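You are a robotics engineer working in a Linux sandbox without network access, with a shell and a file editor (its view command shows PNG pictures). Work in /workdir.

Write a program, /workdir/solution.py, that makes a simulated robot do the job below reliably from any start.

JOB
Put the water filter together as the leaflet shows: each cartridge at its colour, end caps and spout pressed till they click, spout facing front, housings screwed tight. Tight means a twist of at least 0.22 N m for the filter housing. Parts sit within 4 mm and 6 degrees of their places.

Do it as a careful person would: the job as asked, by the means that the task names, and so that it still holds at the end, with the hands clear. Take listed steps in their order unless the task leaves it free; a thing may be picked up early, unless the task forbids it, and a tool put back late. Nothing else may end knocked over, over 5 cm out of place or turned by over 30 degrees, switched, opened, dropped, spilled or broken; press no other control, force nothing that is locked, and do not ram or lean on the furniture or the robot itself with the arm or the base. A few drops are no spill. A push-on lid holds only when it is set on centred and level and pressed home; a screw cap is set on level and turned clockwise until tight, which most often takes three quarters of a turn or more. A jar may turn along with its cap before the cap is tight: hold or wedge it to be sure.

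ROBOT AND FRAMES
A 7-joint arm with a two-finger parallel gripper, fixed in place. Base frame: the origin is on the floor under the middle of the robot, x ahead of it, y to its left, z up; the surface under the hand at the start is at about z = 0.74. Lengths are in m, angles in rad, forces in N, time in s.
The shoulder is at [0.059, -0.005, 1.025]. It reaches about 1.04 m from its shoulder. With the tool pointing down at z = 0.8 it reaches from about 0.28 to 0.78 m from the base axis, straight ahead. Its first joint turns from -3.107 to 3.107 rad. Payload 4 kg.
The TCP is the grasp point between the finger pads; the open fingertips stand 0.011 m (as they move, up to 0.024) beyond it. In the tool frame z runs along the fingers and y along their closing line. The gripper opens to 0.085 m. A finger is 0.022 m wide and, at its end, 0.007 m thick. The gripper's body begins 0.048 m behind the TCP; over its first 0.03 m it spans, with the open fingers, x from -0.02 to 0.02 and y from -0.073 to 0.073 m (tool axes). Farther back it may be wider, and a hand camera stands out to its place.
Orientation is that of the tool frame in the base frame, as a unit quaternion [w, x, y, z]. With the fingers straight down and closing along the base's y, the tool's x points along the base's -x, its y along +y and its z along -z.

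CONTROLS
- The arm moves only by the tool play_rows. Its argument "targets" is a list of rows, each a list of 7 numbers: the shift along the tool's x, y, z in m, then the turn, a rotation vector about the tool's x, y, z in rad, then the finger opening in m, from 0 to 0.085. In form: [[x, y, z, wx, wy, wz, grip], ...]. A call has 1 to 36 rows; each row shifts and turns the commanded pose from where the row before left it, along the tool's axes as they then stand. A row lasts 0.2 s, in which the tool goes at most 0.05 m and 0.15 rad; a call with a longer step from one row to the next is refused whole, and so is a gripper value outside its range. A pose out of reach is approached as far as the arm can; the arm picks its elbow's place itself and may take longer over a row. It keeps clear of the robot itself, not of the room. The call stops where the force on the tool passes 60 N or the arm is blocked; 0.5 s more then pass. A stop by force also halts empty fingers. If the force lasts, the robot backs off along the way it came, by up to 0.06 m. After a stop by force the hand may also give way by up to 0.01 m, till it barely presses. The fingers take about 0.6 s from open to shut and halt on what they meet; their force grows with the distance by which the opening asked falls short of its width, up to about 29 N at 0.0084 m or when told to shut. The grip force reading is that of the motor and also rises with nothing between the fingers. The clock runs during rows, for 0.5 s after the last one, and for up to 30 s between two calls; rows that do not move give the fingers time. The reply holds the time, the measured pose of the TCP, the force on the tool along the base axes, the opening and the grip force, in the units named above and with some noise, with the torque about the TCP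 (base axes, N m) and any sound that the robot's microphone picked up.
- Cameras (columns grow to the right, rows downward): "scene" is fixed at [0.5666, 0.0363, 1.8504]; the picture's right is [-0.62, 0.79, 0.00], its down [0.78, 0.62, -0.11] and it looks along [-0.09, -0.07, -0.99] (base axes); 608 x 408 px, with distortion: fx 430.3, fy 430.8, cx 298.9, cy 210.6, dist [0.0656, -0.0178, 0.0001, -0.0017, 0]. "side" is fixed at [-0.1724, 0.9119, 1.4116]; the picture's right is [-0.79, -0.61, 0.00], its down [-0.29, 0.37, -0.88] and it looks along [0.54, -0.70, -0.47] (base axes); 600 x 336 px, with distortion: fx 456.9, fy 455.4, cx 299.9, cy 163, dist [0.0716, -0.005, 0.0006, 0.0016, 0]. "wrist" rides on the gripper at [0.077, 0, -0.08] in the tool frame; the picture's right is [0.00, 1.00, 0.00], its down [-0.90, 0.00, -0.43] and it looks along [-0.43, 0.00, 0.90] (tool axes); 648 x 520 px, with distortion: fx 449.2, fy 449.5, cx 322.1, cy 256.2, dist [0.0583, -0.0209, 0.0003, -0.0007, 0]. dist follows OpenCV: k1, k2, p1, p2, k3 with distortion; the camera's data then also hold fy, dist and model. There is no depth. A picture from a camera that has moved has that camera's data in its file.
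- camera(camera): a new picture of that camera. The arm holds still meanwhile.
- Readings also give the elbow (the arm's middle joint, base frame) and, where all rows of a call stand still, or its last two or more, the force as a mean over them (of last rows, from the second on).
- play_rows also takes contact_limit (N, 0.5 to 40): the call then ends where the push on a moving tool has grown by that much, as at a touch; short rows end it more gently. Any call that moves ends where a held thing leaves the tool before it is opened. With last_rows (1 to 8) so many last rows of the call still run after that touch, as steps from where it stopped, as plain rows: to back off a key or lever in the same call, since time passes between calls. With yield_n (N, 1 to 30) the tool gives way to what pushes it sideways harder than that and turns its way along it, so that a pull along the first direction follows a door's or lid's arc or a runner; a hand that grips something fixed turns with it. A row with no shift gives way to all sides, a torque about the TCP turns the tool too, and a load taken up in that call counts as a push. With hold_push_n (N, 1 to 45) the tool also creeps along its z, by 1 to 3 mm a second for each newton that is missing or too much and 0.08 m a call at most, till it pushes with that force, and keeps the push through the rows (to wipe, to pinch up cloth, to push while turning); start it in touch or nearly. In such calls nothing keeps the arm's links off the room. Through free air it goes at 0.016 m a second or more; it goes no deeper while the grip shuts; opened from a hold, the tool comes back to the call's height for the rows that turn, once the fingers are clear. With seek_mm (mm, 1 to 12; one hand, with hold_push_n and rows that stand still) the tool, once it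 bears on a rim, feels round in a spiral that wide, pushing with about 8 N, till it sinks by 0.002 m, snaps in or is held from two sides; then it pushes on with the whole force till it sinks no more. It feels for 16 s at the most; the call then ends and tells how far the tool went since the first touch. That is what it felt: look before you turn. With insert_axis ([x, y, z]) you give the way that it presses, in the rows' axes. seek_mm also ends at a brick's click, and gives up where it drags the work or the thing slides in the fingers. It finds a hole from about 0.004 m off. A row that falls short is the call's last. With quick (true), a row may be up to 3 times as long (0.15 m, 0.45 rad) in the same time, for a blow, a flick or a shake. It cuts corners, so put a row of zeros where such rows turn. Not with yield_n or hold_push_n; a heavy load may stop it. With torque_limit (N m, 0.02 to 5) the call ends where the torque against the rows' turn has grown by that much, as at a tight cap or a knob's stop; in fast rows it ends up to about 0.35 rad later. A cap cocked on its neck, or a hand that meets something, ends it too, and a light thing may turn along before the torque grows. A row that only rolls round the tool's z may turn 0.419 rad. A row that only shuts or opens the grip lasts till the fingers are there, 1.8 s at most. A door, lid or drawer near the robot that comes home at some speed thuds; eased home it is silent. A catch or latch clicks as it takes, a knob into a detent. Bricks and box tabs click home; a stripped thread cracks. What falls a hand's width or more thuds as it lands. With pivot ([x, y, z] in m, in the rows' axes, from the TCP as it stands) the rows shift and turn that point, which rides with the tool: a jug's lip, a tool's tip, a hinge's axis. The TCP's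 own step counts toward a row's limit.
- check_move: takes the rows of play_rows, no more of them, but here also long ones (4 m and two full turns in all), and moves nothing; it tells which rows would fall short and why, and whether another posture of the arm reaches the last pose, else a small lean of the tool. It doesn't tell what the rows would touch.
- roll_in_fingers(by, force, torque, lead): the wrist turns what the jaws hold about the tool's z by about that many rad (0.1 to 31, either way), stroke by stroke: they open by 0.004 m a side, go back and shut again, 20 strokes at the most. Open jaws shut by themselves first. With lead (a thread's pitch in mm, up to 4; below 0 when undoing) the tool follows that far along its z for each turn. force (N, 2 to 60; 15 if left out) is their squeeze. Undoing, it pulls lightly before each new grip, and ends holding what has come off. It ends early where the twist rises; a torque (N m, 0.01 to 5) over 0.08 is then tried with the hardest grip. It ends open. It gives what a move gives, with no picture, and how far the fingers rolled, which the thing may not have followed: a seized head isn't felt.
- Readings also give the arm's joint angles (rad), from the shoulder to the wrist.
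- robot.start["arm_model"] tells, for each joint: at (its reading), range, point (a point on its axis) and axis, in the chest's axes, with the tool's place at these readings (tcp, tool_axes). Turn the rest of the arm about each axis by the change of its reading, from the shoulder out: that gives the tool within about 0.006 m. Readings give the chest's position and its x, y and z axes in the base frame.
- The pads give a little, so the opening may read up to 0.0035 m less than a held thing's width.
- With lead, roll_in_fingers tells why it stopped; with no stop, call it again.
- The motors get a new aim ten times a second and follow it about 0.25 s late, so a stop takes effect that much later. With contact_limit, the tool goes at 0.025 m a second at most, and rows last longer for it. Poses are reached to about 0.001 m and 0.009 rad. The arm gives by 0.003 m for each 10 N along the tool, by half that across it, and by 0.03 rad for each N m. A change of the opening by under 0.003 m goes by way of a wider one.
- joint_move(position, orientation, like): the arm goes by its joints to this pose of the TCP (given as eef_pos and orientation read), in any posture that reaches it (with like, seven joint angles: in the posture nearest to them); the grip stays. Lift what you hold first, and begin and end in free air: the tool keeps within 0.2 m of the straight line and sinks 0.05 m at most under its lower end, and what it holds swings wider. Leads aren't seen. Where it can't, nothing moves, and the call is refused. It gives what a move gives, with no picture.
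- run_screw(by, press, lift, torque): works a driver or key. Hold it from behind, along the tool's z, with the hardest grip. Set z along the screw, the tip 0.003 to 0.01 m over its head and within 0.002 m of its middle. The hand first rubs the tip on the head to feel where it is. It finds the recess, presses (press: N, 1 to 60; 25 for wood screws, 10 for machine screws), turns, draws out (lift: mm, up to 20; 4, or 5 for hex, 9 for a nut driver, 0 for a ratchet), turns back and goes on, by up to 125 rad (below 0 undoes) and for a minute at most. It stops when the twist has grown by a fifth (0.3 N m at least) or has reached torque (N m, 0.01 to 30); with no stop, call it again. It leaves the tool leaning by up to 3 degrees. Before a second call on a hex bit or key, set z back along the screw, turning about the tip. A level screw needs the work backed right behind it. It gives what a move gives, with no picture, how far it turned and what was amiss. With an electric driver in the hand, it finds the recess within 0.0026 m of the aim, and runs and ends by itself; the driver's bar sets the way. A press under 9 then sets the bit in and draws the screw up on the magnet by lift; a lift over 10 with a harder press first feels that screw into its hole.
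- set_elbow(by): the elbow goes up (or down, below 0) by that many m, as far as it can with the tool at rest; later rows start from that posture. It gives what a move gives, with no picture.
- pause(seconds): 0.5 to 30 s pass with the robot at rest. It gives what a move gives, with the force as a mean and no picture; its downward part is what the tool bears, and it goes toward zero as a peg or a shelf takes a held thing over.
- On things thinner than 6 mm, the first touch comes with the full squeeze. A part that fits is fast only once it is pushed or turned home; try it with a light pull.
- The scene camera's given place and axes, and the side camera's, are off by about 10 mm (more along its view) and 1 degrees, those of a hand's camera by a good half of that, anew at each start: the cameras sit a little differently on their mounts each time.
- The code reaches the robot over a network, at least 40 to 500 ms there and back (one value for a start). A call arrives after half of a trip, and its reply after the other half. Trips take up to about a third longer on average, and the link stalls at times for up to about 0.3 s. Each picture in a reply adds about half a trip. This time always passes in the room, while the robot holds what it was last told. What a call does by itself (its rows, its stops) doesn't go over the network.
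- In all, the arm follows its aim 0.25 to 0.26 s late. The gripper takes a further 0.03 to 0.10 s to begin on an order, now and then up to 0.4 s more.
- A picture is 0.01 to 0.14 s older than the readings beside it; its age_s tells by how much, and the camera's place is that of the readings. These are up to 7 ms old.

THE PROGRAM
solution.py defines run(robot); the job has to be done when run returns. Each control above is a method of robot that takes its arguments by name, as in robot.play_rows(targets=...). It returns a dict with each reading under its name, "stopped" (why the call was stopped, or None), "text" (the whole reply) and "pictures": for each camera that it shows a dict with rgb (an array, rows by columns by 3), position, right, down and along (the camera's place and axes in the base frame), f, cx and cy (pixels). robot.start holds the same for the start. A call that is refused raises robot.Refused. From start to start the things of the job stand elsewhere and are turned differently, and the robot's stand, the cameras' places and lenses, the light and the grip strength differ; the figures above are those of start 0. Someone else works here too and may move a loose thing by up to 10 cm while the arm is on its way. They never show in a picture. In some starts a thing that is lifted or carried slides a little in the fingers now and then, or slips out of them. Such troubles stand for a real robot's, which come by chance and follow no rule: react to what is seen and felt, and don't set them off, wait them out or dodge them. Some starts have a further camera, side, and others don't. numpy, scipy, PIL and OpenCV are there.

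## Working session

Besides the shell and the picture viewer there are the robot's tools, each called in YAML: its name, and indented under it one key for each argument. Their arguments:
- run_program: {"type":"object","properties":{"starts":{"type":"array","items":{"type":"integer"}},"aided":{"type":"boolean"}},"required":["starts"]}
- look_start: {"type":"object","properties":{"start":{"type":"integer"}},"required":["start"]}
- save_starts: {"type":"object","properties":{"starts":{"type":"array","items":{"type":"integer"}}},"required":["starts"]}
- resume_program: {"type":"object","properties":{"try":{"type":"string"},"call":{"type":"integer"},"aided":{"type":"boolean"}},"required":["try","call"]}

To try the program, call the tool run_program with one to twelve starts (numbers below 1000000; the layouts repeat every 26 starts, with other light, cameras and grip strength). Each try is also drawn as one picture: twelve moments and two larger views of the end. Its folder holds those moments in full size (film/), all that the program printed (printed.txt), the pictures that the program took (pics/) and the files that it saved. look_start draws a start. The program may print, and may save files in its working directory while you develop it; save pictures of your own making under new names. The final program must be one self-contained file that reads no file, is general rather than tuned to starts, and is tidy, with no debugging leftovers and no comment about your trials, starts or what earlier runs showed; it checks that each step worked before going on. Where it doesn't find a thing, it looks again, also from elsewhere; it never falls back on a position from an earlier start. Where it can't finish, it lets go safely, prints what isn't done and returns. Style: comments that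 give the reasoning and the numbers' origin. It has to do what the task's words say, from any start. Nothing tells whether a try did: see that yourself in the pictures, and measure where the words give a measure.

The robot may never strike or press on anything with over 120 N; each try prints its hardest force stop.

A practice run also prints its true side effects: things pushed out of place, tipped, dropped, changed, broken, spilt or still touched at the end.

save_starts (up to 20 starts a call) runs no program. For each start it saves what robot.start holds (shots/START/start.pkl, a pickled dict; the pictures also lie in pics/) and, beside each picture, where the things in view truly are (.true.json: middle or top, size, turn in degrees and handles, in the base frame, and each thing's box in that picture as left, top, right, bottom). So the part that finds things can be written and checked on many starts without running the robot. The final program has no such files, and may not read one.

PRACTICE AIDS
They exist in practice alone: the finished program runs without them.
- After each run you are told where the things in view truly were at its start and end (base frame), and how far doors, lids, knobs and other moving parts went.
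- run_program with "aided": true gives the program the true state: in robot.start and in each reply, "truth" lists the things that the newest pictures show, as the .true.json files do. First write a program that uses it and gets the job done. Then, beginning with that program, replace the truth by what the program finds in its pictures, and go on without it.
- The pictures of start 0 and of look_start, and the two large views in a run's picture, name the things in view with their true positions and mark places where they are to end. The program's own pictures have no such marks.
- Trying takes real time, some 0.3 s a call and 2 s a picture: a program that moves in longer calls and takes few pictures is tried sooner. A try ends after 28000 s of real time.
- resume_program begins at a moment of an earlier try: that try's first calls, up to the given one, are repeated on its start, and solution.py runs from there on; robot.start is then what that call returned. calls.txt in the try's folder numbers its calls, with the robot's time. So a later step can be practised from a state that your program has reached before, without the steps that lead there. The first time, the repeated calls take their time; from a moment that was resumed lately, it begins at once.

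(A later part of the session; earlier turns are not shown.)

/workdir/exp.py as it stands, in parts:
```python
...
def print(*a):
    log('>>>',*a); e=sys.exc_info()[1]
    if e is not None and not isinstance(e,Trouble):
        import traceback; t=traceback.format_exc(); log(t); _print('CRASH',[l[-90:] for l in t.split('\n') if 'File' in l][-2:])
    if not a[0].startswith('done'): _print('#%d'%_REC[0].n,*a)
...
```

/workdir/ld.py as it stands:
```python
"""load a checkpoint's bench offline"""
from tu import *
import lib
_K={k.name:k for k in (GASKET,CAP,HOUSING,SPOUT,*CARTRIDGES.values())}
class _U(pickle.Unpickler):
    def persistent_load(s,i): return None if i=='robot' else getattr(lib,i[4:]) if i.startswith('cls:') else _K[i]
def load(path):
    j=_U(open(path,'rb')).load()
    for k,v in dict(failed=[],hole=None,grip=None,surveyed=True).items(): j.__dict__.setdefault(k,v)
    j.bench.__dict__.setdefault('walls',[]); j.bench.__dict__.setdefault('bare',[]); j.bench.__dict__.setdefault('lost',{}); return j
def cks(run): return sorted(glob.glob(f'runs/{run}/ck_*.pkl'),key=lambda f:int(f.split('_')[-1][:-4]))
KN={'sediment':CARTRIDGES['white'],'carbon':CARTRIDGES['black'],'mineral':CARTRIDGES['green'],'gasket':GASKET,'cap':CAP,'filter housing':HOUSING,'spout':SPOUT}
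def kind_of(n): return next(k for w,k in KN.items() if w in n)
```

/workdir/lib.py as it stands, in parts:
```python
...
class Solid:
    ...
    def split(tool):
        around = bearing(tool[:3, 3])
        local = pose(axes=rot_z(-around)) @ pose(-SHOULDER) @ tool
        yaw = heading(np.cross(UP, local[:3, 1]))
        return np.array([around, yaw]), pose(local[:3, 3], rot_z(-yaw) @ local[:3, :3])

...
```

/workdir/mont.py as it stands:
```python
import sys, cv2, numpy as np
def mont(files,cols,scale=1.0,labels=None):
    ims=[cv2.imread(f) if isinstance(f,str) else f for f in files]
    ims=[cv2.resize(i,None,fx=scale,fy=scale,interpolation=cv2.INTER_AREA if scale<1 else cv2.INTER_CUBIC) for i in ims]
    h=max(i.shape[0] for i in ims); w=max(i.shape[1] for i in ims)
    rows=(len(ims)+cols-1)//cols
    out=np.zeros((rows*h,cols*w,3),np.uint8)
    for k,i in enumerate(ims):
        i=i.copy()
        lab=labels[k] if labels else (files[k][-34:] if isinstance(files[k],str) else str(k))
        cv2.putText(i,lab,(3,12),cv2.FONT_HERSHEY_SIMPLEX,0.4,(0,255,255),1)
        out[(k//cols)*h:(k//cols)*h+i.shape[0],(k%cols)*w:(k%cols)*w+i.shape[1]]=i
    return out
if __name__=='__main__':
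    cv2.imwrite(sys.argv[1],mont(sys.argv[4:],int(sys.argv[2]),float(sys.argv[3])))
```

run_program:
  starts: [104,131,158,185,212,240,267,295,323,350]

```text
start 104: the program ran to its end; ended at 983 s after 391 calls; force stops 0; side effects: none; picture: runs/031_start104/film.png
truly, at the start (base frame, m): water filter base middle [0.431, 0.007, 0.763], turned -8.0 degrees; housing gasket middle [0.427, 0.345, 0.758], turned -70.0 degrees; sediment cartridge middle [0.681, 0.256, 0.786], turned -94.0 degrees; housing gasket middle [0.456, 0.265, 0.758], turned -70.0 degrees; carbon cartridge middle [0.667, 0.319, 0.786], turned -47.0 degrees; housing gasket middle [0.484, 0.185, 0.758], turned -70.0 degrees; mineral cartridge middle [0.692, 0.114, 0.786], turned -93.0 degrees; cartridge end cap middle [0.579, 0.313, 0.747], turned -100.0 degrees; filter housing middle [0.416, -0.346, 0.795], turned 97.0 degrees; cartridge end cap middle [0.676, 0.192, 0.747], turned -75.0 degrees; filter housing middle [0.536, -0.393, 0.795], turned -69.0 degrees; cartridge end cap middle [0.606, 0.195, 0.747], turned -101.0 degrees; filter housing middle [0.657, -0.373, 0.795], turned -99.0 degrees; filter spout middle [0.65, -0.515, 0.831], turned -83.0 degrees; gasket rest middle [0.456, 0.265, 0.748], turned -70.0 degrees
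truly, at the end (base frame, m): water filter base middle [0.431, 0.006, 0.763], turned -8.0 degrees; housing gasket middle [0.507, -0.003, 0.77], turned -109.0 degrees; sediment cartridge middle [0.332, 0.02, 0.814], turned 93.0 degrees; housing gasket middle [0.419, 0.008, 0.77], turned -71.0 degrees; carbon cartridge middle [0.419, 0.008, 0.814], turned -130.0 degrees; housing gasket middle [0.332, 0.02, 0.77], turned -5.0 degrees; mineral cartridge middle [0.507, -0.004, 0.814], turned -116.0 degrees; cartridge end cap middle [0.419, 0.008, 0.86], turned -122.0 degrees; filter housing middle [0.332, 0.019, 0.828], turned 141.0 degrees; cartridge end cap middle [0.507, -0.004, 0.86], turned -61.0 degrees; filter housing middle [0.419, 0.008, 0.828], turned -29.0 degrees; cartridge end cap middle [0.332, 0.02, 0.86], turned -106.0 degrees; filter housing middle [0.506, -0.004, 0.828], turned -86.0 degrees; filter spout middle [0.568, -0.04, 0.854], turned -8.0 degrees; water filter leaflet middle [0.887, -0.188, 0.873], turned -88.0 degrees; gasket rest middle [0.456, 0.266, 0.748], turned -70.0 degrees
done: finding the parts
done: gasket at the white label
done: gasket at the black label
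done: gasket at the green label
done: cartridge at the white label
done: cartridge at the black label
done: cartridge at the green label
done: end cap at the white label
done: end cap at the black label
done: end cap at the green label
done: housing at the white label
done: housing at the black label
done: housing at the green label
done: spout
the filter is assembled

start 131: the program ran to its end; ended at 951 s after 426 calls; force stops 0; side effects: none; picture: runs/031_start131/film.png
truly, at the start (base frame, m): water filter base middle [0.576, 0.058, 0.763], turned -95.0 degrees; housing gasket middle [0.439, 0.494, 0.758], turned -72.0 degrees; sediment cartridge middle [0.678, 0.361, 0.786], turned -88.0 degrees; housing gasket middle [0.466, 0.413, 0.758], turned -72.0 degrees; carbon cartridge middle [0.658, 0.513, 0.786], turned -98.0 degrees; housing gasket middle [0.493, 0.332, 0.758], turned -72.0 degrees; mineral cartridge middle [0.717, 0.287, 0.786], turned -117.0 degrees; cartridge end cap middle [0.711, 0.416, 0.747], turned -95.0 degrees; filter housing middle [0.447, -0.178, 0.795], turned -80.0 degrees; cartridge end cap middle [0.589, 0.406, 0.747], turned -104.0 degrees; filter housing middle [0.589, -0.3, 0.795], turned -71.0 degrees; cartridge end cap middle [0.601, 0.307, 0.747], turned -99.0 degrees; filter housing middle [0.561, -0.17, 0.795], turned -120.0 degrees; filter spout middle [0.707, -0.327, 0.831], turned -126.0 degrees; gasket rest middle [0.466, 0.413, 0.748], turned -72.0 degrees
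truly, at the end (base frame, m): water filter base middle [0.576, 0.058, 0.763], turned -95.0 degrees; housing gasket middle [0.569, -0.018, 0.77], turned -107.0 degrees; sediment cartridge middle [0.585, 0.157, 0.814], turned -63.0 degrees; housing gasket middle [0.577, 0.07, 0.77], turned -93.0 degrees; carbon cartridge middle [0.578, 0.07, 0.814], turned -89.0 degrees; housing gasket middle [0.585, 0.157, 0.77], turned -77.0 degrees; mineral cartridge middle [0.569, -0.017, 0.814], turned -141.0 degrees; cartridge end cap middle [0.569, -0.017, 0.86], turned -145.0 degrees; filter housing middle [0.585, 0.157, 0.828], turned -53.0 degrees; cartridge end cap middle [0.578, 0.07, 0.86], turned -140.0 degrees; filter housing middle [0.569, -0.018, 0.828], turned -4.0 degrees; cartridge end cap middle [0.585, 0.157, 0.86], turned -119.0 degrees; filter housing middle [0.577, 0.07, 0.828], turned -74.0 degrees; filter spout middle [0.535, -0.081, 0.854], turned -96.0 degrees; water filter leaflet middle [0.81, -0.012, 0.873], turned -77.0 degrees; spout block middle [0.718, -0.335, 0.752], turned -125.0 degrees
done: finding the parts
done: gasket at the white label
done: gasket at the black label
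done: gasket at the green label
done: cartridge at the white label
done: cartridge at the black label
cartridge at the green label: a move was stopped: stopped in row 7: the held thing left the tool; the commanded pose is now the measured one
done: cartridge at the green label
done: end cap at the white label
done: end cap at the black label
done: end cap at the green label
done: housing at the white label
done: housing at the black label
done: housing at the green label
done: spout
the filter is assembled

start 158: the program ran to its end; ended at 945 s after 400 calls; force stops 0; side effects: none; picture: runs/031_start158/film.png
truly, at the start (base frame, m): water filter base middle [0.555, 0.03, 0.763], turned 9.0 degrees; housing gasket middle [0.479, 0.445, 0.758], turned -82.0 degrees; sediment cartridge middle [0.761, 0.315, 0.786], turned -108.0 degrees; housing gasket middle [0.491, 0.361, 0.758], turned -82.0 degrees; carbon cartridge middle [0.698, 0.424, 0.786], turned -104.0 degrees; housing gasket middle [0.504, 0.277, 0.758], turned -82.0 degrees; mineral cartridge middle [0.677, 0.246, 0.786], turned -127.0 degrees; cartridge end cap middle [0.597, 0.392, 0.747], turned -169.0 degrees; filter housing middle [0.556, -0.169, 0.795], turned -24.0 degrees; cartridge end cap middle [0.67, 0.319, 0.747], turned -99.0 degrees; filter housing middle [0.508, -0.319, 0.795], turned -140.0 degrees; cartridge end cap middle [0.595, 0.31, 0.747], turned -112.0 degrees; filter housing middle [0.651, -0.138, 0.795], turned -71.0 degrees; filter spout middle [0.71, -0.412, 0.831], turned -112.0 degrees; gasket rest middle [0.491, 0.361, 0.748], turned -82.0 degrees
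truly, at the end (base frame, m): water filter base middle [0.555, 0.03, 0.763], turned 9.0 degrees; housing gasket middle [0.63, 0.043, 0.77], turned -92.0 degrees; sediment cartridge middle [0.457, 0.014, 0.814], turned -84.0 degrees; housing gasket middle [0.543, 0.028, 0.77], turned -103.0 degrees; carbon cartridge middle [0.544, 0.028, 0.814], turned -169.0 degrees; housing gasket middle [0.456, 0.014, 0.77], turned -64.0 degrees; mineral cartridge middle [0.631, 0.043, 0.814], turned -129.0 degrees; cartridge end cap middle [0.544, 0.028, 0.86], turned 166.0 degrees; filter housing middle [0.456, 0.014, 0.828], turned -14.0 degrees; cartridge end cap middle [0.631, 0.043, 0.86], turned -120.0 degrees; filter housing middle [0.543, 0.028, 0.828], turned -109.0 degrees; cartridge end cap middle [0.457, 0.014, 0.86], turned -133.0 degrees; filter housing middle [0.63, 0.042, 0.828], turned -60.0 degrees; filter spout middle [0.699, 0.025, 0.854], turned 9.0 degrees; water filter leaflet middle [0.918, -0.003, 0.873], turned -86.0 degrees
done: finding the parts
done: gasket at the white label
done: gasket at the black label
done: gasket at the green label
done: cartridge at the white label
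done: cartridge at the black label
done: cartridge at the green label
done: end cap at the white label
done: end cap at the black label
done: end cap at the green label
done: housing at the white label
done: housing at the black label
done: housing at the green label
done: spout
the filter is assembled

start 185: the program ran to its end; ended at 1337 s after 525 calls; force stops 0; side effects: none; picture: runs/031_start185/film.png
truly, at the start (base frame, m): water filter base middle [0.482, -0.014, 0.763], turned 43.0 degrees; housing gasket middle [0.472, 0.393, 0.758], turned -77.0 degrees; sediment cartridge middle [0.793, 0.174, 0.786], turned -58.0 degrees; housing gasket middle [0.491, 0.31, 0.758], turned -77.0 degrees; carbon cartridge middle [0.86, 0.304, 0.786], turned -127.0 degrees; housing gasket middle [0.511, 0.228, 0.758], turned -77.0 degrees; mineral cartridge middle [0.709, 0.197, 0.786], turned -23.0 degrees; cartridge end cap middle [0.609, 0.368, 0.747], turned -79.0 degrees; filter housing middle [0.488, -0.241, 0.795], turned -54.0 degrees; cartridge end cap middle [0.608, 0.193, 0.747], turned -85.0 degrees; filter housing middle [0.567, -0.359, 0.795], turned -106.0 degrees; cartridge end cap middle [0.701, 0.134, 0.747], turned -78.0 degrees; filter housing middle [0.6, -0.252, 0.795], turned -103.0 degrees; filter spout middle [0.645, -0.477, 0.831], turned -96.0 degrees; gasket rest middle [0.491, 0.31, 0.748], turned -77.0 degrees
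truly, at the end (base frame, m): water filter base middle [0.48, -0.013, 0.763], turned 42.0 degrees; housing gasket middle [0.535, 0.038, 0.77], turned -108.0 degrees; sediment cartridge middle [0.407, -0.081, 0.814], turned -30.0 degrees; housing gasket middle [0.471, -0.022, 0.77], turned -95.0 degrees; carbon cartridge middle [0.471, -0.022, 0.814], turned -99.0 degrees; housing gasket middle [0.405, -0.081, 0.77], turned -109.0 degrees; mineral cartridge middle [0.535, 0.039, 0.814], turned -40.0 degrees; cartridge end cap middle [0.535, 0.039, 0.86], turned -148.0 degrees; filter housing middle [0.406, -0.08, 0.828], turned -48.0 degrees; cartridge end cap middle [0.407, -0.081, 0.86], turned -131.0 degrees; filter housing middle [0.536, 0.038, 0.828], turned -86.0 degrees; cartridge end cap middle [0.471, -0.022, 0.86], turned -95.0 degrees; filter housing middle [0.471, -0.021, 0.828], turned -88.0 degrees; filter spout middle [0.603, 0.062, 0.854], turned 42.0 degrees; gasket rest middle [0.491, 0.31, 0.748], turned -77.0 degrees; water filter leaflet middle [0.893, -0.146, 0.873], turned -109.0 degrees
done: finding the parts
done: gasket at the white label
done: gasket at the black label
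done: gasket at the green label
done: cartridge at the white label
done: cartridge at the black label
done: cartridge at the green label
end cap at the white label: the end cap is not where it was
done: end cap at the white label
done: end cap at the black label
end cap at the green label: a move was stopped: stopped in row 8: the held thing left the tool; the commanded pose is now the measured one
done: end cap at the green label
done: housing at the white label
done: housing at the black label
done: housing at the green label
done: spout
the filter is assembled

start 212: the program ran to its end; ended at 952 s after 390 calls; force stops 0; side effects: none; picture: runs/031_start212/film.png
truly, at the start (base frame, m): water filter base middle [0.599, 0.014, 0.763], turned -137.0 degrees; housing gasket middle [0.403, 0.445, 0.758], turned -71.0 degrees; sediment cartridge middle [0.699, 0.291, 0.786], turned -109.0 degrees; housing gasket middle [0.43, 0.365, 0.758], turned -71.0 degrees; carbon cartridge middle [0.771, 0.43, 0.786], turned -122.0 degrees; housing gasket middle [0.457, 0.284, 0.758], turned -71.0 degrees; mineral cartridge middle [0.691, 0.225, 0.786], turned -81.0 degrees; cartridge end cap middle [0.677, 0.45, 0.747], turned -128.0 degrees; filter housing middle [0.474, -0.244, 0.795], turned -93.0 degrees; cartridge end cap middle [0.553, 0.318, 0.747], turned -93.0 degrees; filter housing middle [0.504, -0.364, 0.795], turned -73.0 degrees; cartridge end cap middle [0.63, 0.214, 0.747], turned -106.0 degrees; filter housing middle [0.655, -0.298, 0.795], turned -66.0 degrees; filter spout middle [0.62, -0.392, 0.831], turned -97.0 degrees; gasket rest middle [0.43, 0.365, 0.748], turned -71.0 degrees
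truly, at the end (base frame, m): water filter base middle [0.599, 0.014, 0.763], turned -137.0 degrees; housing gasket middle [0.543, -0.037, 0.77], turned -103.0 degrees; sediment cartridge middle [0.673, 0.082, 0.814], turned -157.0 degrees; housing gasket middle [0.608, 0.023, 0.77], turned -119.0 degrees; carbon cartridge middle [0.609, 0.023, 0.814], turned -109.0 degrees; housing gasket middle [0.672, 0.083, 0.77], turned -104.0 degrees; mineral cartridge middle [0.543, -0.037, 0.814], turned -99.0 degrees; cartridge end cap middle [0.543, -0.037, 0.86], turned 170.0 degrees; filter housing middle [0.672, 0.082, 0.828], turned -62.0 degrees; cartridge end cap middle [0.673, 0.082, 0.86], turned -94.0 degrees; filter housing middle [0.608, 0.023, 0.828], turned -28.0 degrees; cartridge end cap middle [0.609, 0.023, 0.86], turned -123.0 degrees; filter housing middle [0.543, -0.037, 0.828], turned -34.0 degrees; filter spout middle [0.476, -0.062, 0.854], turned -137.0 degrees; spout block middle [0.635, -0.394, 0.752], turned -97.0 degrees
done: finding the parts
done: gasket at the white label
done: gasket at the black label
done: gasket at the green label
done: cartridge at the white label
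done: cartridge at the black label
done: cartridge at the green label
done: end cap at the white label
done: end cap at the black label
done: end cap at the green label
done: housing at the white label
done: housing at the black label
done: housing at the green label
done: spout
the filter is assembled

start 240: the program ran to its end; ended at 1023 s after 445 calls; force stops 0; side effects: none; picture: runs/031_start240/film.png
truly, at the start (base frame, m): water filter base middle [0.59, -0.017, 0.763], turned 135.0 degrees; housing gasket middle [0.474, 0.395, 0.758], turned -96.0 degrees; sediment cartridge middle [0.679, 0.285, 0.786], turned -70.0 degrees; housing gasket middle [0.465, 0.31, 0.758], turned -96.0 degrees; carbon cartridge middle [0.785, 0.253, 0.786], turned -111.0 degrees; housing gasket middle [0.455, 0.226, 0.758], turned -96.0 degrees; mineral cartridge middle [0.723, 0.192, 0.786], turned -83.0 degrees; cartridge end cap middle [0.712, 0.364, 0.747], turned -107.0 degrees; filter housing middle [0.495, -0.287, 0.795], turned -88.0 degrees; cartridge end cap middle [0.592, 0.262, 0.747], turned -75.0 degrees; filter housing middle [0.467, -0.408, 0.795], turned -88.0 degrees; cartridge end cap middle [0.561, 0.187, 0.747], turned 173.0 degrees; filter housing middle [0.579, -0.336, 0.795], turned -152.0 degrees; filter spout middle [0.598, -0.464, 0.831], turned -73.0 degrees; gasket rest middle [0.465, 0.31, 0.748], turned -96.0 degrees
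truly, at the end (base frame, m): water filter base middle [0.59, -0.017, 0.763], turned 135.0 degrees; housing gasket middle [0.537, 0.038, 0.77], turned -111.0 degrees; sediment cartridge middle [0.661, -0.087, 0.814], turned -115.0 degrees; housing gasket middle [0.598, -0.025, 0.77], turned -66.0 degrees; carbon cartridge middle [0.599, -0.025, 0.814], turned -97.0 degrees; housing gasket middle [0.661, -0.089, 0.77], turned -81.0 degrees; mineral cartridge middle [0.537, 0.037, 0.814], turned -98.0 degrees; cartridge end cap middle [0.537, 0.037, 0.86], turned -137.0 degrees; filter housing middle [0.66, -0.088, 0.828], turned -81.0 degrees; cartridge end cap middle [0.599, -0.025, 0.86], turned -106.0 degrees; filter housing middle [0.598, -0.025, 0.828], turned -37.0 degrees; cartridge end cap middle [0.661, -0.087, 0.86], turned 142.0 degrees; filter housing middle [0.536, 0.037, 0.828], turned -132.0 degrees; filter spout middle [0.51, 0.103, 0.854], turned 135.0 degrees; gasket rest middle [0.465, 0.31, 0.748], turned -96.0 degrees
done: finding the parts
gasket at the white label: the base is not where it was
done: gasket at the white label
done: gasket at the black label
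done: gasket at the green label
done: cartridge at the white label
done: cartridge at the black label
done: cartridge at the green label
done: end cap at the white label
done: end cap at the black label
done: end cap at the green label
done: housing at the white label
done: housing at the black label
done: housing at the green label
done: spout
the filter is assembled

start 267: the program ran to its end; ended at 911 s after 385 calls; force stops 0; side effects: none; picture: runs/031_start267/film.png
truly, at the start (base frame, m): water filter base middle [0.453, -0.099, 0.763], turned -15.0 degrees; housing gasket middle [0.486, 0.296, 0.758], turned -117.0 degrees; sediment cartridge middle [0.666, 0.209, 0.786], turned -94.0 degrees; housing gasket middle [0.447, 0.22, 0.758], turned -117.0 degrees; carbon cartridge middle [0.707, 0.365, 0.786], turned -113.0 degrees; housing gasket middle [0.408, 0.145, 0.758], turned -117.0 degrees; mineral cartridge middle [0.668, 0.077, 0.786], turned 58.0 degrees; cartridge end cap middle [0.499, 0.412, 0.747], turned -86.0 degrees; filter housing middle [0.433, -0.299, 0.795], turned 145.0 degrees; cartridge end cap middle [0.65, 0.267, 0.747], turned 32.0 degrees; filter housing middle [0.549, -0.406, 0.795], turned -75.0 degrees; cartridge end cap middle [0.572, 0.142, 0.747], turned -122.0 degrees; filter housing middle [0.6, -0.291, 0.795], turned -8.0 degrees; filter spout middle [0.709, -0.451, 0.831], turned -108.0 degrees; gasket rest middle [0.447, 0.22, 0.748], turned -117.0 degrees; water filter leaflet middle [0.847, 0.073, 0.873], turned -87.0 degrees
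truly, at the end (base frame, m): water filter base middle [0.453, -0.098, 0.763], turned -15.0 degrees; housing gasket middle [0.526, -0.118, 0.77], turned -117.0 degrees; sediment cartridge middle [0.356, -0.073, 0.814], turned -124.0 degrees; housing gasket middle [0.441, -0.095, 0.77], turned -87.0 degrees; carbon cartridge middle [0.442, -0.095, 0.814], turned 157.0 degrees; housing gasket middle [0.356, -0.073, 0.77], turned -178.0 degrees; mineral cartridge middle [0.526, -0.117, 0.814], turned 44.0 degrees; cartridge end cap middle [0.442, -0.095, 0.86], turned -145.0 degrees; filter housing middle [0.356, -0.073, 0.828], turned 162.0 degrees; cartridge end cap middle [0.526, -0.117, 0.86], turned -13.0 degrees; filter housing middle [0.526, -0.118, 0.828], turned -54.0 degrees; cartridge end cap middle [0.356, -0.073, 0.86], turned -152.0 degrees; filter housing middle [0.441, -0.095, 0.828], turned -5.0 degrees; filter spout middle [0.583, -0.161, 0.854], turned -15.0 degrees; water filter leaflet middle [0.847, 0.073, 0.873], turned -87.0 degrees; spout block middle [0.723, -0.456, 0.752], turned -108.0 degrees
done: finding the parts
done: gasket at the white label
done: gasket at the black label
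done: gasket at the green label
done: cartridge at the white label
done: cartridge at the black label
done: cartridge at the green label
done: end cap at the white label
done: end cap at the black label
done: end cap at the green label
done: housing at the white label
done: housing at the black label
done: housing at the green label
done: spout
the filter is assembled

start 295: the program ran to its end; ended at 981 s after 417 calls; force stops 0; side effects: none; picture: runs/031_start295/film.png
truly, at the start (base frame, m): water filter base middle [0.594, -0.052, 0.763], turned -3.0 degrees; housing gasket middle [0.486, 0.353, 0.758], turned -57.0 degrees; sediment cartridge middle [0.781, 0.254, 0.786], turned -95.0 degrees; housing gasket middle [0.533, 0.282, 0.758], turned -57.0 degrees; carbon cartridge middle [0.765, 0.357, 0.786], turned -93.0 degrees; housing gasket middle [0.579, 0.211, 0.758], turned -57.0 degrees; mineral cartridge middle [0.763, 0.064, 0.786], turned 155.0 degrees; cartridge end cap middle [0.709, 0.319, 0.747], turned -99.0 degrees; filter housing middle [0.519, -0.332, 0.795], turned -99.0 degrees; cartridge end cap middle [0.696, 0.264, 0.747], turned -106.0 degrees; filter housing middle [0.64, -0.459, 0.795], turned -102.0 degrees; cartridge end cap middle [0.6, 0.115, 0.747], turned -112.0 degrees; filter housing middle [0.63, -0.336, 0.795], turned -69.0 degrees; filter spout middle [0.744, -0.468, 0.831], turned -128.0 degrees; gasket rest middle [0.533, 0.282, 0.748], turned -57.0 degrees
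truly, at the end (base frame, m): water filter base middle [0.594, -0.053, 0.763], turned -3.0 degrees; housing gasket middle [0.582, -0.053, 0.77], turned -104.0 degrees; sediment cartridge middle [0.495, -0.047, 0.814], turned -68.0 degrees; housing gasket middle [0.495, -0.047, 0.77], turned -121.0 degrees; carbon cartridge middle [0.583, -0.052, 0.814], turned -96.0 degrees; housing gasket middle [0.67, -0.057, 0.77], turned -83.0 degrees; mineral cartridge middle [0.67, -0.057, 0.814], turned 152.0 degrees; cartridge end cap middle [0.67, -0.057, 0.86], turned -132.0 degrees; filter housing middle [0.495, -0.047, 0.828], turned -77.0 degrees; cartridge end cap middle [0.583, -0.052, 0.86], turned -139.0 degrees; filter housing middle [0.67, -0.057, 0.828], turned -71.0 degrees; cartridge end cap middle [0.495, -0.047, 0.86], turned -129.0 degrees; filter housing middle [0.582, -0.052, 0.828], turned -53.0 degrees; filter spout middle [0.735, -0.088, 0.854], turned -3.0 degrees; water filter leaflet middle [0.949, 0.037, 0.873], turned -91.0 degrees
done: finding the parts
done: gasket at the white label
done: gasket at the black label
done: gasket at the green label
done: cartridge at the white label
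done: cartridge at the black label
done: cartridge at the green label
done: end cap at the white label
done: end cap at the black label
done: end cap at the green label
done: housing at the white label
done: housing at the black label
done: housing at the green label
done: spout
the filter is assembled

start 323: the program ran to its end; ended at 1134 s after 436 calls; force stops 0; side effects: none; picture: runs/031_start323/film.png
truly, at the start (base frame, m): water filter base middle [0.637, 0.029, 0.763], turned -167.0 degrees; housing gasket middle [0.417, 0.405, 0.758], turned -74.0 degrees; sediment cartridge middle [0.716, 0.198, 0.786], turned -82.0 degrees; housing gasket middle [0.44, 0.323, 0.758], turned -74.0 degrees; carbon cartridge middle [0.754, 0.455, 0.786], turned -100.0 degrees; housing gasket middle [0.463, 0.241, 0.758], turned -74.0 degrees; mineral cartridge middle [0.619, 0.194, 0.786], turned -100.0 degrees; cartridge end cap middle [0.685, 0.383, 0.747], turned 171.0 degrees; filter housing middle [0.641, -0.14, 0.795], turned -68.0 degrees; cartridge end cap middle [0.59, 0.375, 0.747], turned -85.0 degrees; filter housing middle [0.453, -0.236, 0.795], turned -90.0 degrees; cartridge end cap middle [0.681, 0.26, 0.747], turned -85.0 degrees; filter housing middle [0.623, -0.239, 0.795], turned -102.0 degrees; filter spout middle [0.658, -0.422, 0.831], turned -128.0 degrees
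truly, at the end (base frame, m): water filter base middle [0.637, 0.029, 0.763], turned -167.0 degrees; housing gasket middle [0.563, 0.012, 0.77], turned -103.0 degrees; sediment cartridge middle [0.735, 0.051, 0.814], turned -99.0 degrees; housing gasket middle [0.649, 0.031, 0.77], turned -91.0 degrees; carbon cartridge middle [0.65, 0.032, 0.814], turned -87.0 degrees; housing gasket middle [0.734, 0.052, 0.77], turned -76.0 degrees; mineral cartridge middle [0.563, 0.012, 0.814], turned -116.0 degrees; cartridge end cap middle [0.563, 0.012, 0.86], turned 140.0 degrees; filter housing middle [0.649, 0.032, 0.828], turned -70.0 degrees; cartridge end cap middle [0.65, 0.032, 0.86], turned -114.0 degrees; filter housing middle [0.735, 0.052, 0.828], turned -103.0 degrees; cartridge end cap middle [0.735, 0.051, 0.86], turned -116.0 degrees; filter housing middle [0.563, 0.011, 0.828], turned -80.0 degrees; filter spout middle [0.493, 0.023, 0.854], turned -167.0 degrees; gasket rest middle [0.44, 0.323, 0.748], turned -74.0 degrees
done: finding the parts
done: gasket at the white label
done: gasket at the black label
done: gasket at the green label
done: cartridge at the white label
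done: cartridge at the black label
done: cartridge at the green label
end cap at the white label: the end cap is not where it was
done: end cap at the white label
done: end cap at the black label
done: end cap at the green label
done: housing at the white label
done: housing at the black label
done: housing at the green label
done: spout
the filter is assembled

start 350: the program ran to its end; ended at 1031 s after 407 calls; force stops 0; side effects: none; picture: runs/031_start350/film.png
truly, at the start (base frame, m): water filter base middle [0.45, -0.015, 0.763], turned -179.0 degrees; housing gasket middle [0.443, 0.338, 0.758], turned -112.0 degrees; sediment cartridge middle [0.759, 0.269, 0.786], turned -96.0 degrees; housing gasket middle [0.411, 0.259, 0.758], turned -112.0 degrees; carbon cartridge middle [0.757, 0.339, 0.786], turned -102.0 degrees; housing gasket middle [0.379, 0.181, 0.758], turned -112.0 degrees; mineral cartridge middle [0.67, 0.211, 0.786], turned 143.0 degrees; cartridge end cap middle [0.561, 0.356, 0.747], turned -99.0 degrees; filter housing middle [0.497, -0.199, 0.795], turned -92.0 degrees; cartridge end cap middle [0.543, 0.27, 0.747], turned 81.0 degrees; filter housing middle [0.42, -0.349, 0.795], turned -93.0 degrees; cartridge end cap middle [0.591, 0.165, 0.747], turned -66.0 degrees; filter housing middle [0.607, -0.233, 0.795], turned -92.0 degrees; filter spout middle [0.553, -0.457, 0.831], turned -90.0 degrees; gasket rest middle [0.411, 0.259, 0.748], turned -112.0 degrees
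truly, at the end (base frame, m): water filter base middle [0.45, -0.015, 0.763], turned -179.0 degrees; housing gasket middle [0.374, -0.017, 0.77], turned -155.0 degrees; sediment cartridge middle [0.55, -0.013, 0.814], turned 176.0 degrees; housing gasket middle [0.462, -0.015, 0.77], turned -111.0 degrees; carbon cartridge middle [0.463, -0.015, 0.814], turned -88.0 degrees; housing gasket middle [0.551, -0.012, 0.77], turned -111.0 degrees; mineral cartridge middle [0.375, -0.017, 0.814], turned 130.0 degrees; cartridge end cap middle [0.375, -0.017, 0.86], turned -126.0 degrees; filter housing middle [0.55, -0.012, 0.828], turned -67.0 degrees; cartridge end cap middle [0.55, -0.013, 0.86], turned 53.0 degrees; filter housing middle [0.462, -0.015, 0.828], turned -59.0 degrees; cartridge end cap middle [0.463, -0.015, 0.86], turned -79.0 degrees; filter housing middle [0.374, -0.017, 0.828], turned -73.0 degrees; filter spout middle [0.308, 0.009, 0.854], turned -179.0 degrees; gasket rest middle [0.411, 0.26, 0.748], turned -112.0 degrees
done: finding the parts
done: gasket at the white label
done: gasket at the black label
done: gasket at the green label
done: cartridge at the white label
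done: cartridge at the black label
done: cartridge at the green label
done: end cap at the white label
done: end cap at the black label
done: end cap at the green label
done: housing at the white label
done: housing at the black label
done: housing at the green label
done: spout
the filter is assembled
```

```bash
cd /workdir; ls runs/031_start240 runs/031_start240/film; head -c 600 runs/031_start240/printed.txt; grep -c . runs/031_start240/calls.txt; grep roll_in runs/031_start240/calls.txt | head -3; ls runs/031_start240/pics | head -40 | tr '\n' ' '
```

```text
runs/031_start240:
calls.txt
film
film.png
pics
printed.txt
solution.py

runs/031_start240/film:
00_0s.png
01_49s.png
02_84s.png
03_130s.png
04_167s.png
05_235s.png
06_294s.png
07_406s.png
08_505s.png
09_756s.png
10_909s.png
11_1023s.png
done: finding the parts
gasket at the white label: the base is not where it was
done: gasket at the white label
done: gasket at the black label
done: gasket at the green label
done: cartridge at the white label
done: cartridge at the black label
done: cartridge at the green label
done: end cap at the white label
done: end cap at the black label
done: end cap at the green label
done: housing at the white label
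done: housing at the black label
done: housing at the green label
done: spout
the filter is assembled
445
310 557.1 s roll_in_fingers
312 602.0 s roll_in_fingers
314 616.4 s roll_in_fingers
000_scene.json 000_scene.png 000_side.json 000_side.png 000_wrist.json 000_wrist.png 006_wrist.json 006_wrist.png 010_wrist.json 010_wrist.png 014_wrist.json 014_wrist.png 018_wrist.json 018_wrist.png 022_wrist.json 022_wrist.png 025_wrist.json 025_wrist.png 030_wrist.json 030_wrist.png 034_wrist.json 034_wrist.png 040_wrist.json 040_wrist.png 047_wrist.json 047_wrist.png 064_wrist.json 064_wrist.png 067_wrist.json 067_wrist.png 071_wrist.json 071_wrist.png 077_wrist.json 077_wrist.png 080_wrist.json 080_wrist.png 084_wrist.json 084_wrist.png 088_wrist.json 088_wrist.png 
```

View /workdir/runs/031_start240/film.png

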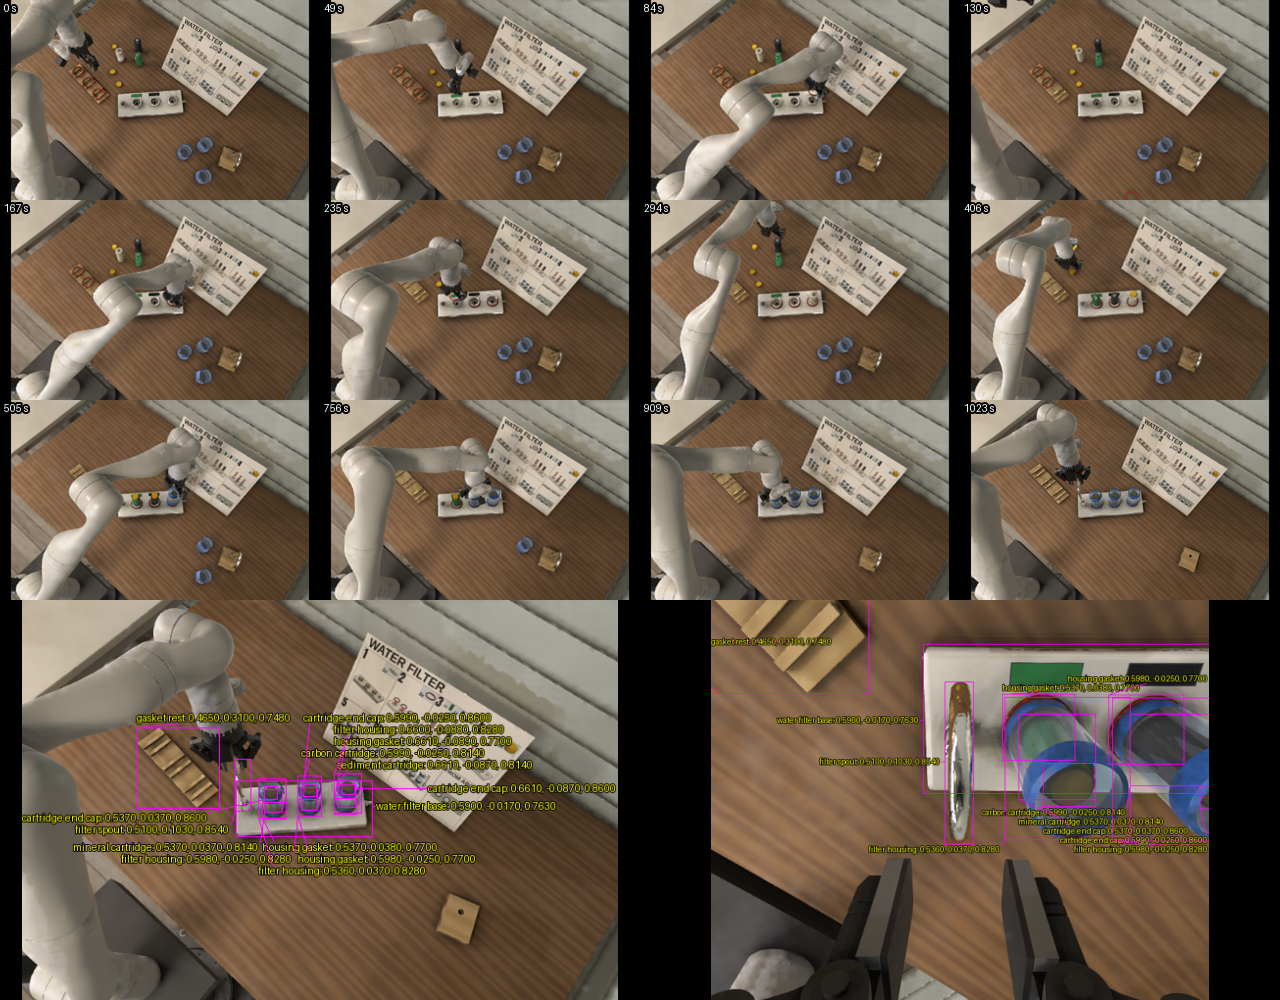

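```bash
cd /workdir; cat > ends.py <<'E'
import sys,glob,cv2,numpy as np
ims=[]
for d in sorted(glob.glob(f'runs/{sys.argv[1]}_*'),key=lambda d:int(d.split('start')[1])):
    f=sorted(glob.glob(d+'/film/*.png'))[-1]; im=cv2.imread(f); im=cv2.resize(im,(480,int(im.shape[0]*480/im.shape[1])))
    im=im[:320]; im=cv2.copyMakeBorder(im,0,320-im.shape[0],0,0,cv2.BORDER_CONSTANT); cv2.putText(im,d.split('start')[1],(4,20),0,.7,(0,255,255),2); ims.append(im)
for f in sys.argv[2:]: ims.append(cv2.resize(cv2.imread(f),(480,385))[30:350])
while len(ims)%4: ims.append(np.zeros_like(ims[0]))
cv2.imwrite('v/a.png',np.vstack([np.hstack(ims[i:i+4]) for i in range(0,len(ims),4)]))
E
python3 ends.py 031 runs/031_start240/pics/047_wrist.png runs/031_start240/pics/040_wrist.png
```

```text
(no output)
```

View /workdir/v/a.png

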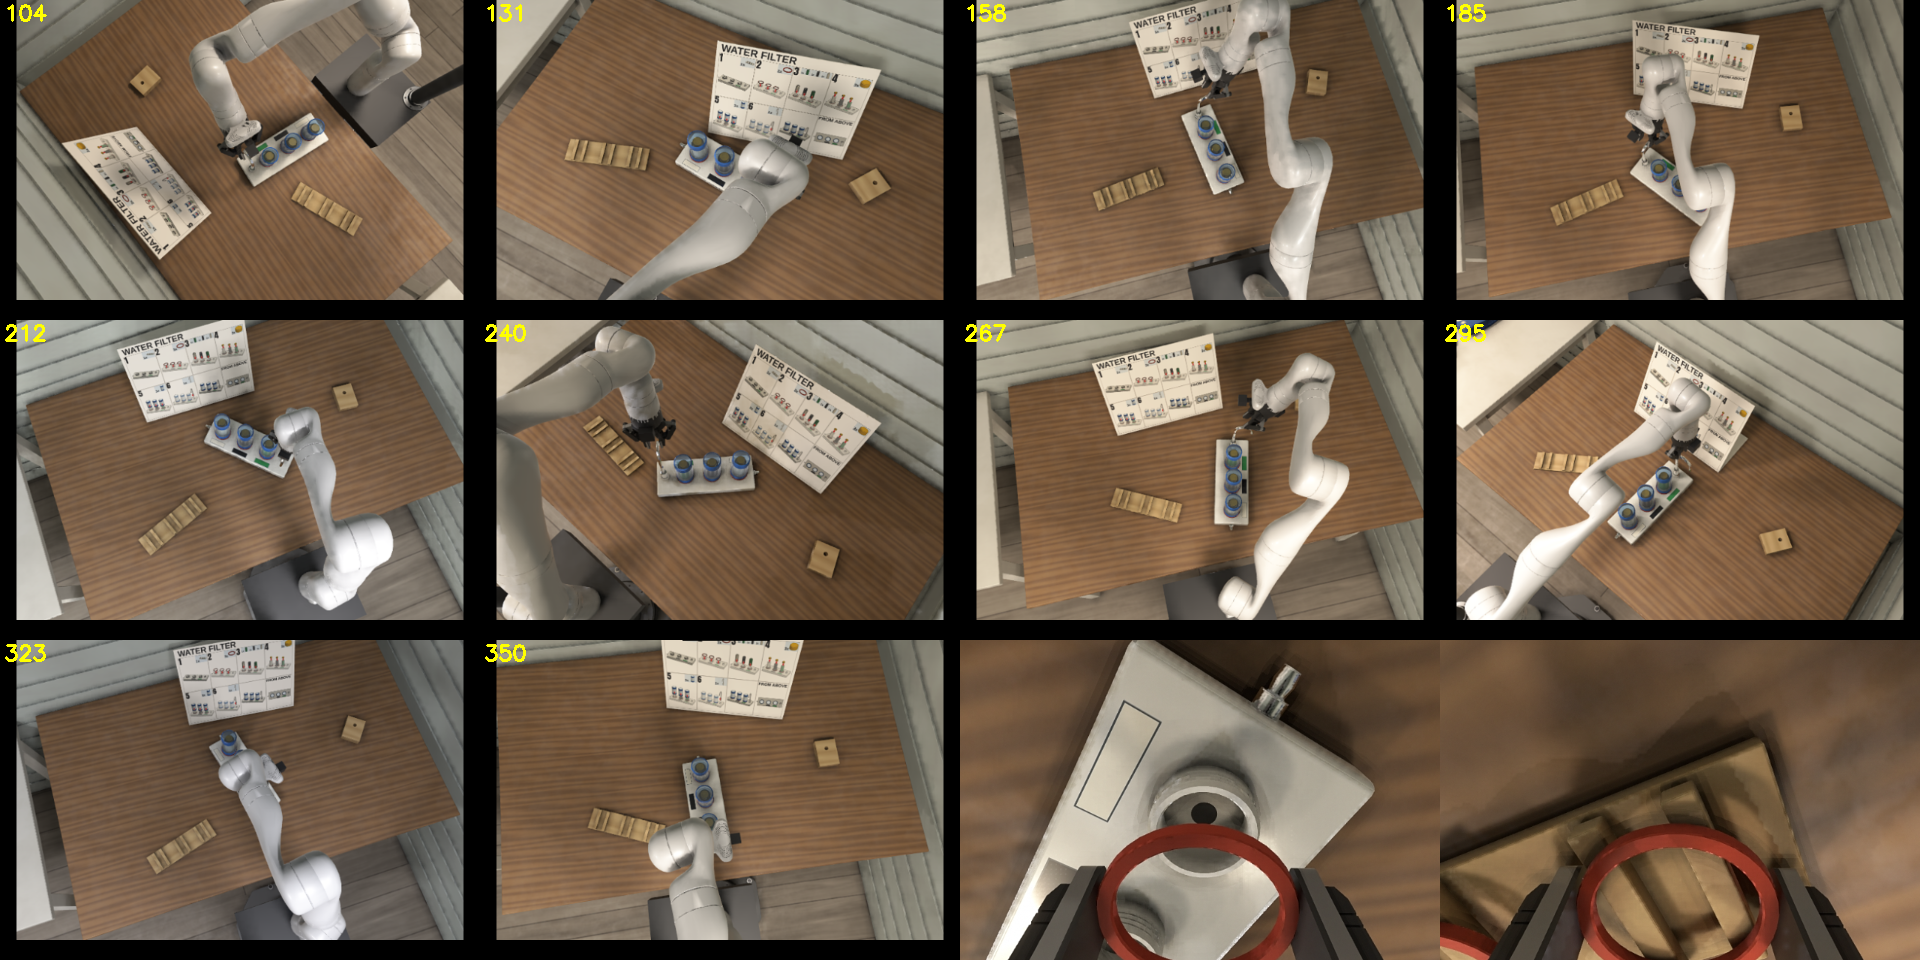

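```bash
cd /workdir; cat ti.py; grep "identify spout\|sightings spout\|>>> spout" runs/028_start17/log.txt | head -12 | cut -c1-220; grep TRUTH runs/028_start17/log.txt | tail -1 | grep -o "('filter spout[^)]*)\|('water filter base[^)]*)"; ls runs/028_start17/ck_* | tr '\n' ' '
```

```text
"""ti.py run [kindword]: redo the identify calls offline, compare with the truth"""
import os; os.environ['OMP_NUM_THREADS']='1'
from ld import *
from ld import _K
from ov import Run,draw
from mont import mont
import sys,re,ast
from multiprocessing import Pool
def cases(run,word=''):
    out=[]
    for d in sorted(glob.glob(f'runs/{run}*' if run[-1]!='/' else 'runs/'+run[:-1])):
        n=0; truth=None; cams=[]
        for l in open(d+'/log.txt'):
            if l.startswith('#'):
                n=int(l.split()[0][1:])
                if ' camera look' in l: cams.append(n)
            if l.startswith('TRUTH '): truth=ast.literal_eval(l[6:])
            m=re.match(r'   identify (.*) near (\[.*?\]): (.*)',l)
            if m and word in m.group(1): out.append((d[5:],n,m.group(1),np.array(eval(m.group(2)))/1000,cams[-3:],truth,m.group(3)))
    return out
def one(c):
    run,n,name,place,cams,truth,old=c
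    ck=[f for f in cks(run) if int(f.split('_')[-1][:-4])<n][-1]; j=load(ck); b=j.bench; kind=_K[name]
    for p in b.loose(kind):
        if np.linalg.norm(p.centre-place)<.05: b.parts.remove(p)
    R=Run(run+'/'); views=[R.view(k) for k in cams]
    ok=b.identify(views,kind,place); T=[t for t in truth or [] if any(w in t[0] and k is kind for w,k in KN.items()) and 'rest' not in t[0] and 'block' not in t[0]]
    T=min(T,key=lambda t:np.linalg.norm(t[1]-place)) if T else None
    s='%s #%d %s'%(run,n,name)
    if ok:
        p=b.parts[-1]; c=carry(p.pose,[.028,0,.0675] if kind is SPOUT else [0,0,kind.height/2])
        s+=' c=%s L%.0f roll%.0f'%(np.round(c*1000).tolist(),lean(p.pose)/DEG,np.arcsin(p.pose[2,0])/DEG)
        if T: s+=' err=%s trueL=%s'%(np.round((c-T[1])*1000).tolist(),T[2])
        im=[draw(v,part_pieces(kind,True),p.pose) for v in views]
    else:
        s+=' NOT FOUND; true %s'%(T,); im=[draw(v,[],np.eye(4)) for v in views]
    cv2.imwrite('v/id_%s_%d.png'%(run,n),mont(im,3,.4,['%s %d'%(run,n),'','']))
    return s
if __name__=='__main__':
    from ld import _K
    with Pool(2) as p:
        for s in p.imap(one,cases(*sys.argv[1:])): print(s,flush=True)
>>> spout: a move was stopped: INJECTED drop
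   sightings spout [[856.8, -116.9, 749.4], [672.8, 43.1, 777.4], [624.8, -24.9, 777.4], [680.8, 107.1, 759.4]] (0.3s)
   identify spout near [856.8, -116.9, 749.4]: False (7.9s)
   identify spout near [672.8, 43.1, 777.4]: False (8.3s)
   identify spout near [624.8, -24.9, 777.4]: False (9.0s)
   identify spout near [680.8, 107.1, 759.4]: False (8.6s)
   sightings spout [[904.0, -114.0, 749.4], [164.0, -546.0, 777.4], [344.0, -690.0, 749.4]] (1.7s)
   identify spout near [904.0, -114.0, 749.4]: False (7.4s)
   identify spout near [164.0, -546.0, 777.4]: False (7.6s)
   identify spout near [344.0, -690.0, 749.4]: spout loose [377.8, -733.1, 756.1] L89 (7.5s)
>>> spout: the hand can't get at the spout
   sightings spout [[357.8, -689.1, 749.4], [405.8, -649.1, 763.4], [377.8, -733.1, 759.4]] (0.2s)
('water filter base', [0.536, -0.003, 0.763], 0, 11.0)
('filter spout', [0.681, 0.034, 0.776], 92, -59.0)
runs/028_start17/ck_151.pkl runs/028_start17/ck_173.pkl runs/028_start17/ck_191.pkl runs/028_start17/ck_24.pkl runs/028_start17/ck_245.pkl runs/028_start17/ck_285.pkl runs/028_start17/ck_300.pkl runs/028_start17/ck_318.pkl runs/028_start17/ck_348.pkl runs/028_start17/ck_368.pkl runs/028_start17/ck_386.pkl runs/028_start17/ck_399.pkl runs/028_start17/ck_419.pkl runs/028_start17/ck_49.pkl runs/028_start17/ck_540.pkl runs/028_start17/ck_543.pkl runs/028_start17/ck_581.pkl runs/028_start17/ck_584.pkl runs/028_start17/ck_638.pkl runs/028_start17/ck_641.pkl runs/028_start17/ck_677.pkl runs/028_start17/ck_68.pkl runs/028_start17/ck_680.pkl runs/028_start17/ck_689.pkl runs/028_start17/ck_86.pkl 
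```

```bash
cd /workdir; sed -i 's/for s in p.imap(one,cases(\*sys.argv\[1:\]))/for s in p.imap(one,cases(*sys.argv[1:3])[:int((sys.argv+[999])[3])])/' ti.py; python3 ti.py 028_start17/ spout 7; ls v/id_028_start17*; python3 - <<'E'
import cv2,glob,numpy as np
fs=sorted(glob.glob('/workdir/v/id_028_start17_4*')+glob.glob('/workdir/v/id_028_start17_5*'))
fs=[fs[1],fs[6]]; print(fs)
cv2.imwrite('/workdir/v/a.png',np.vstack([cv2.imread(f) for f in fs]))
E
```

```text
028_start17 #455 spout NOT FOUND; true ('filter spout', [0.681, 0.034, 0.776], 92, -59.0)
028_start17 #466 spout NOT FOUND; true ('filter spout', [0.681, 0.034, 0.776], 92, -59.0)
028_start17 #475 spout NOT FOUND; true ('filter spout', [0.681, 0.034, 0.776], 92, -59.0)
028_start17 #484 spout NOT FOUND; true ('filter spout', [0.681, 0.034, 0.776], 92, -59.0)
028_start17 #518 spout NOT FOUND; true ('filter spout', [0.681, 0.034, 0.776], 92, -59.0)
028_start17 #529 spout NOT FOUND; true ('filter spout', [0.681, 0.034, 0.776], 92, -59.0)
028_start17 #540 spout c=[375.0, -723.0, 761.0] L89 roll25 err=[-306.0, -757.0, -15.0] trueL=92
v/id_028_start17_455.png
v/id_028_start17_466.png
v/id_028_start17_475.png
v/id_028_start17_484.png
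v/id_028_start17_518.png
v/id_028_start17_529.png
v/id_028_start17_540.png
['/workdir/v/id_028_start17_466.png', '/workdir/v/id_028_start17_540.png']
```

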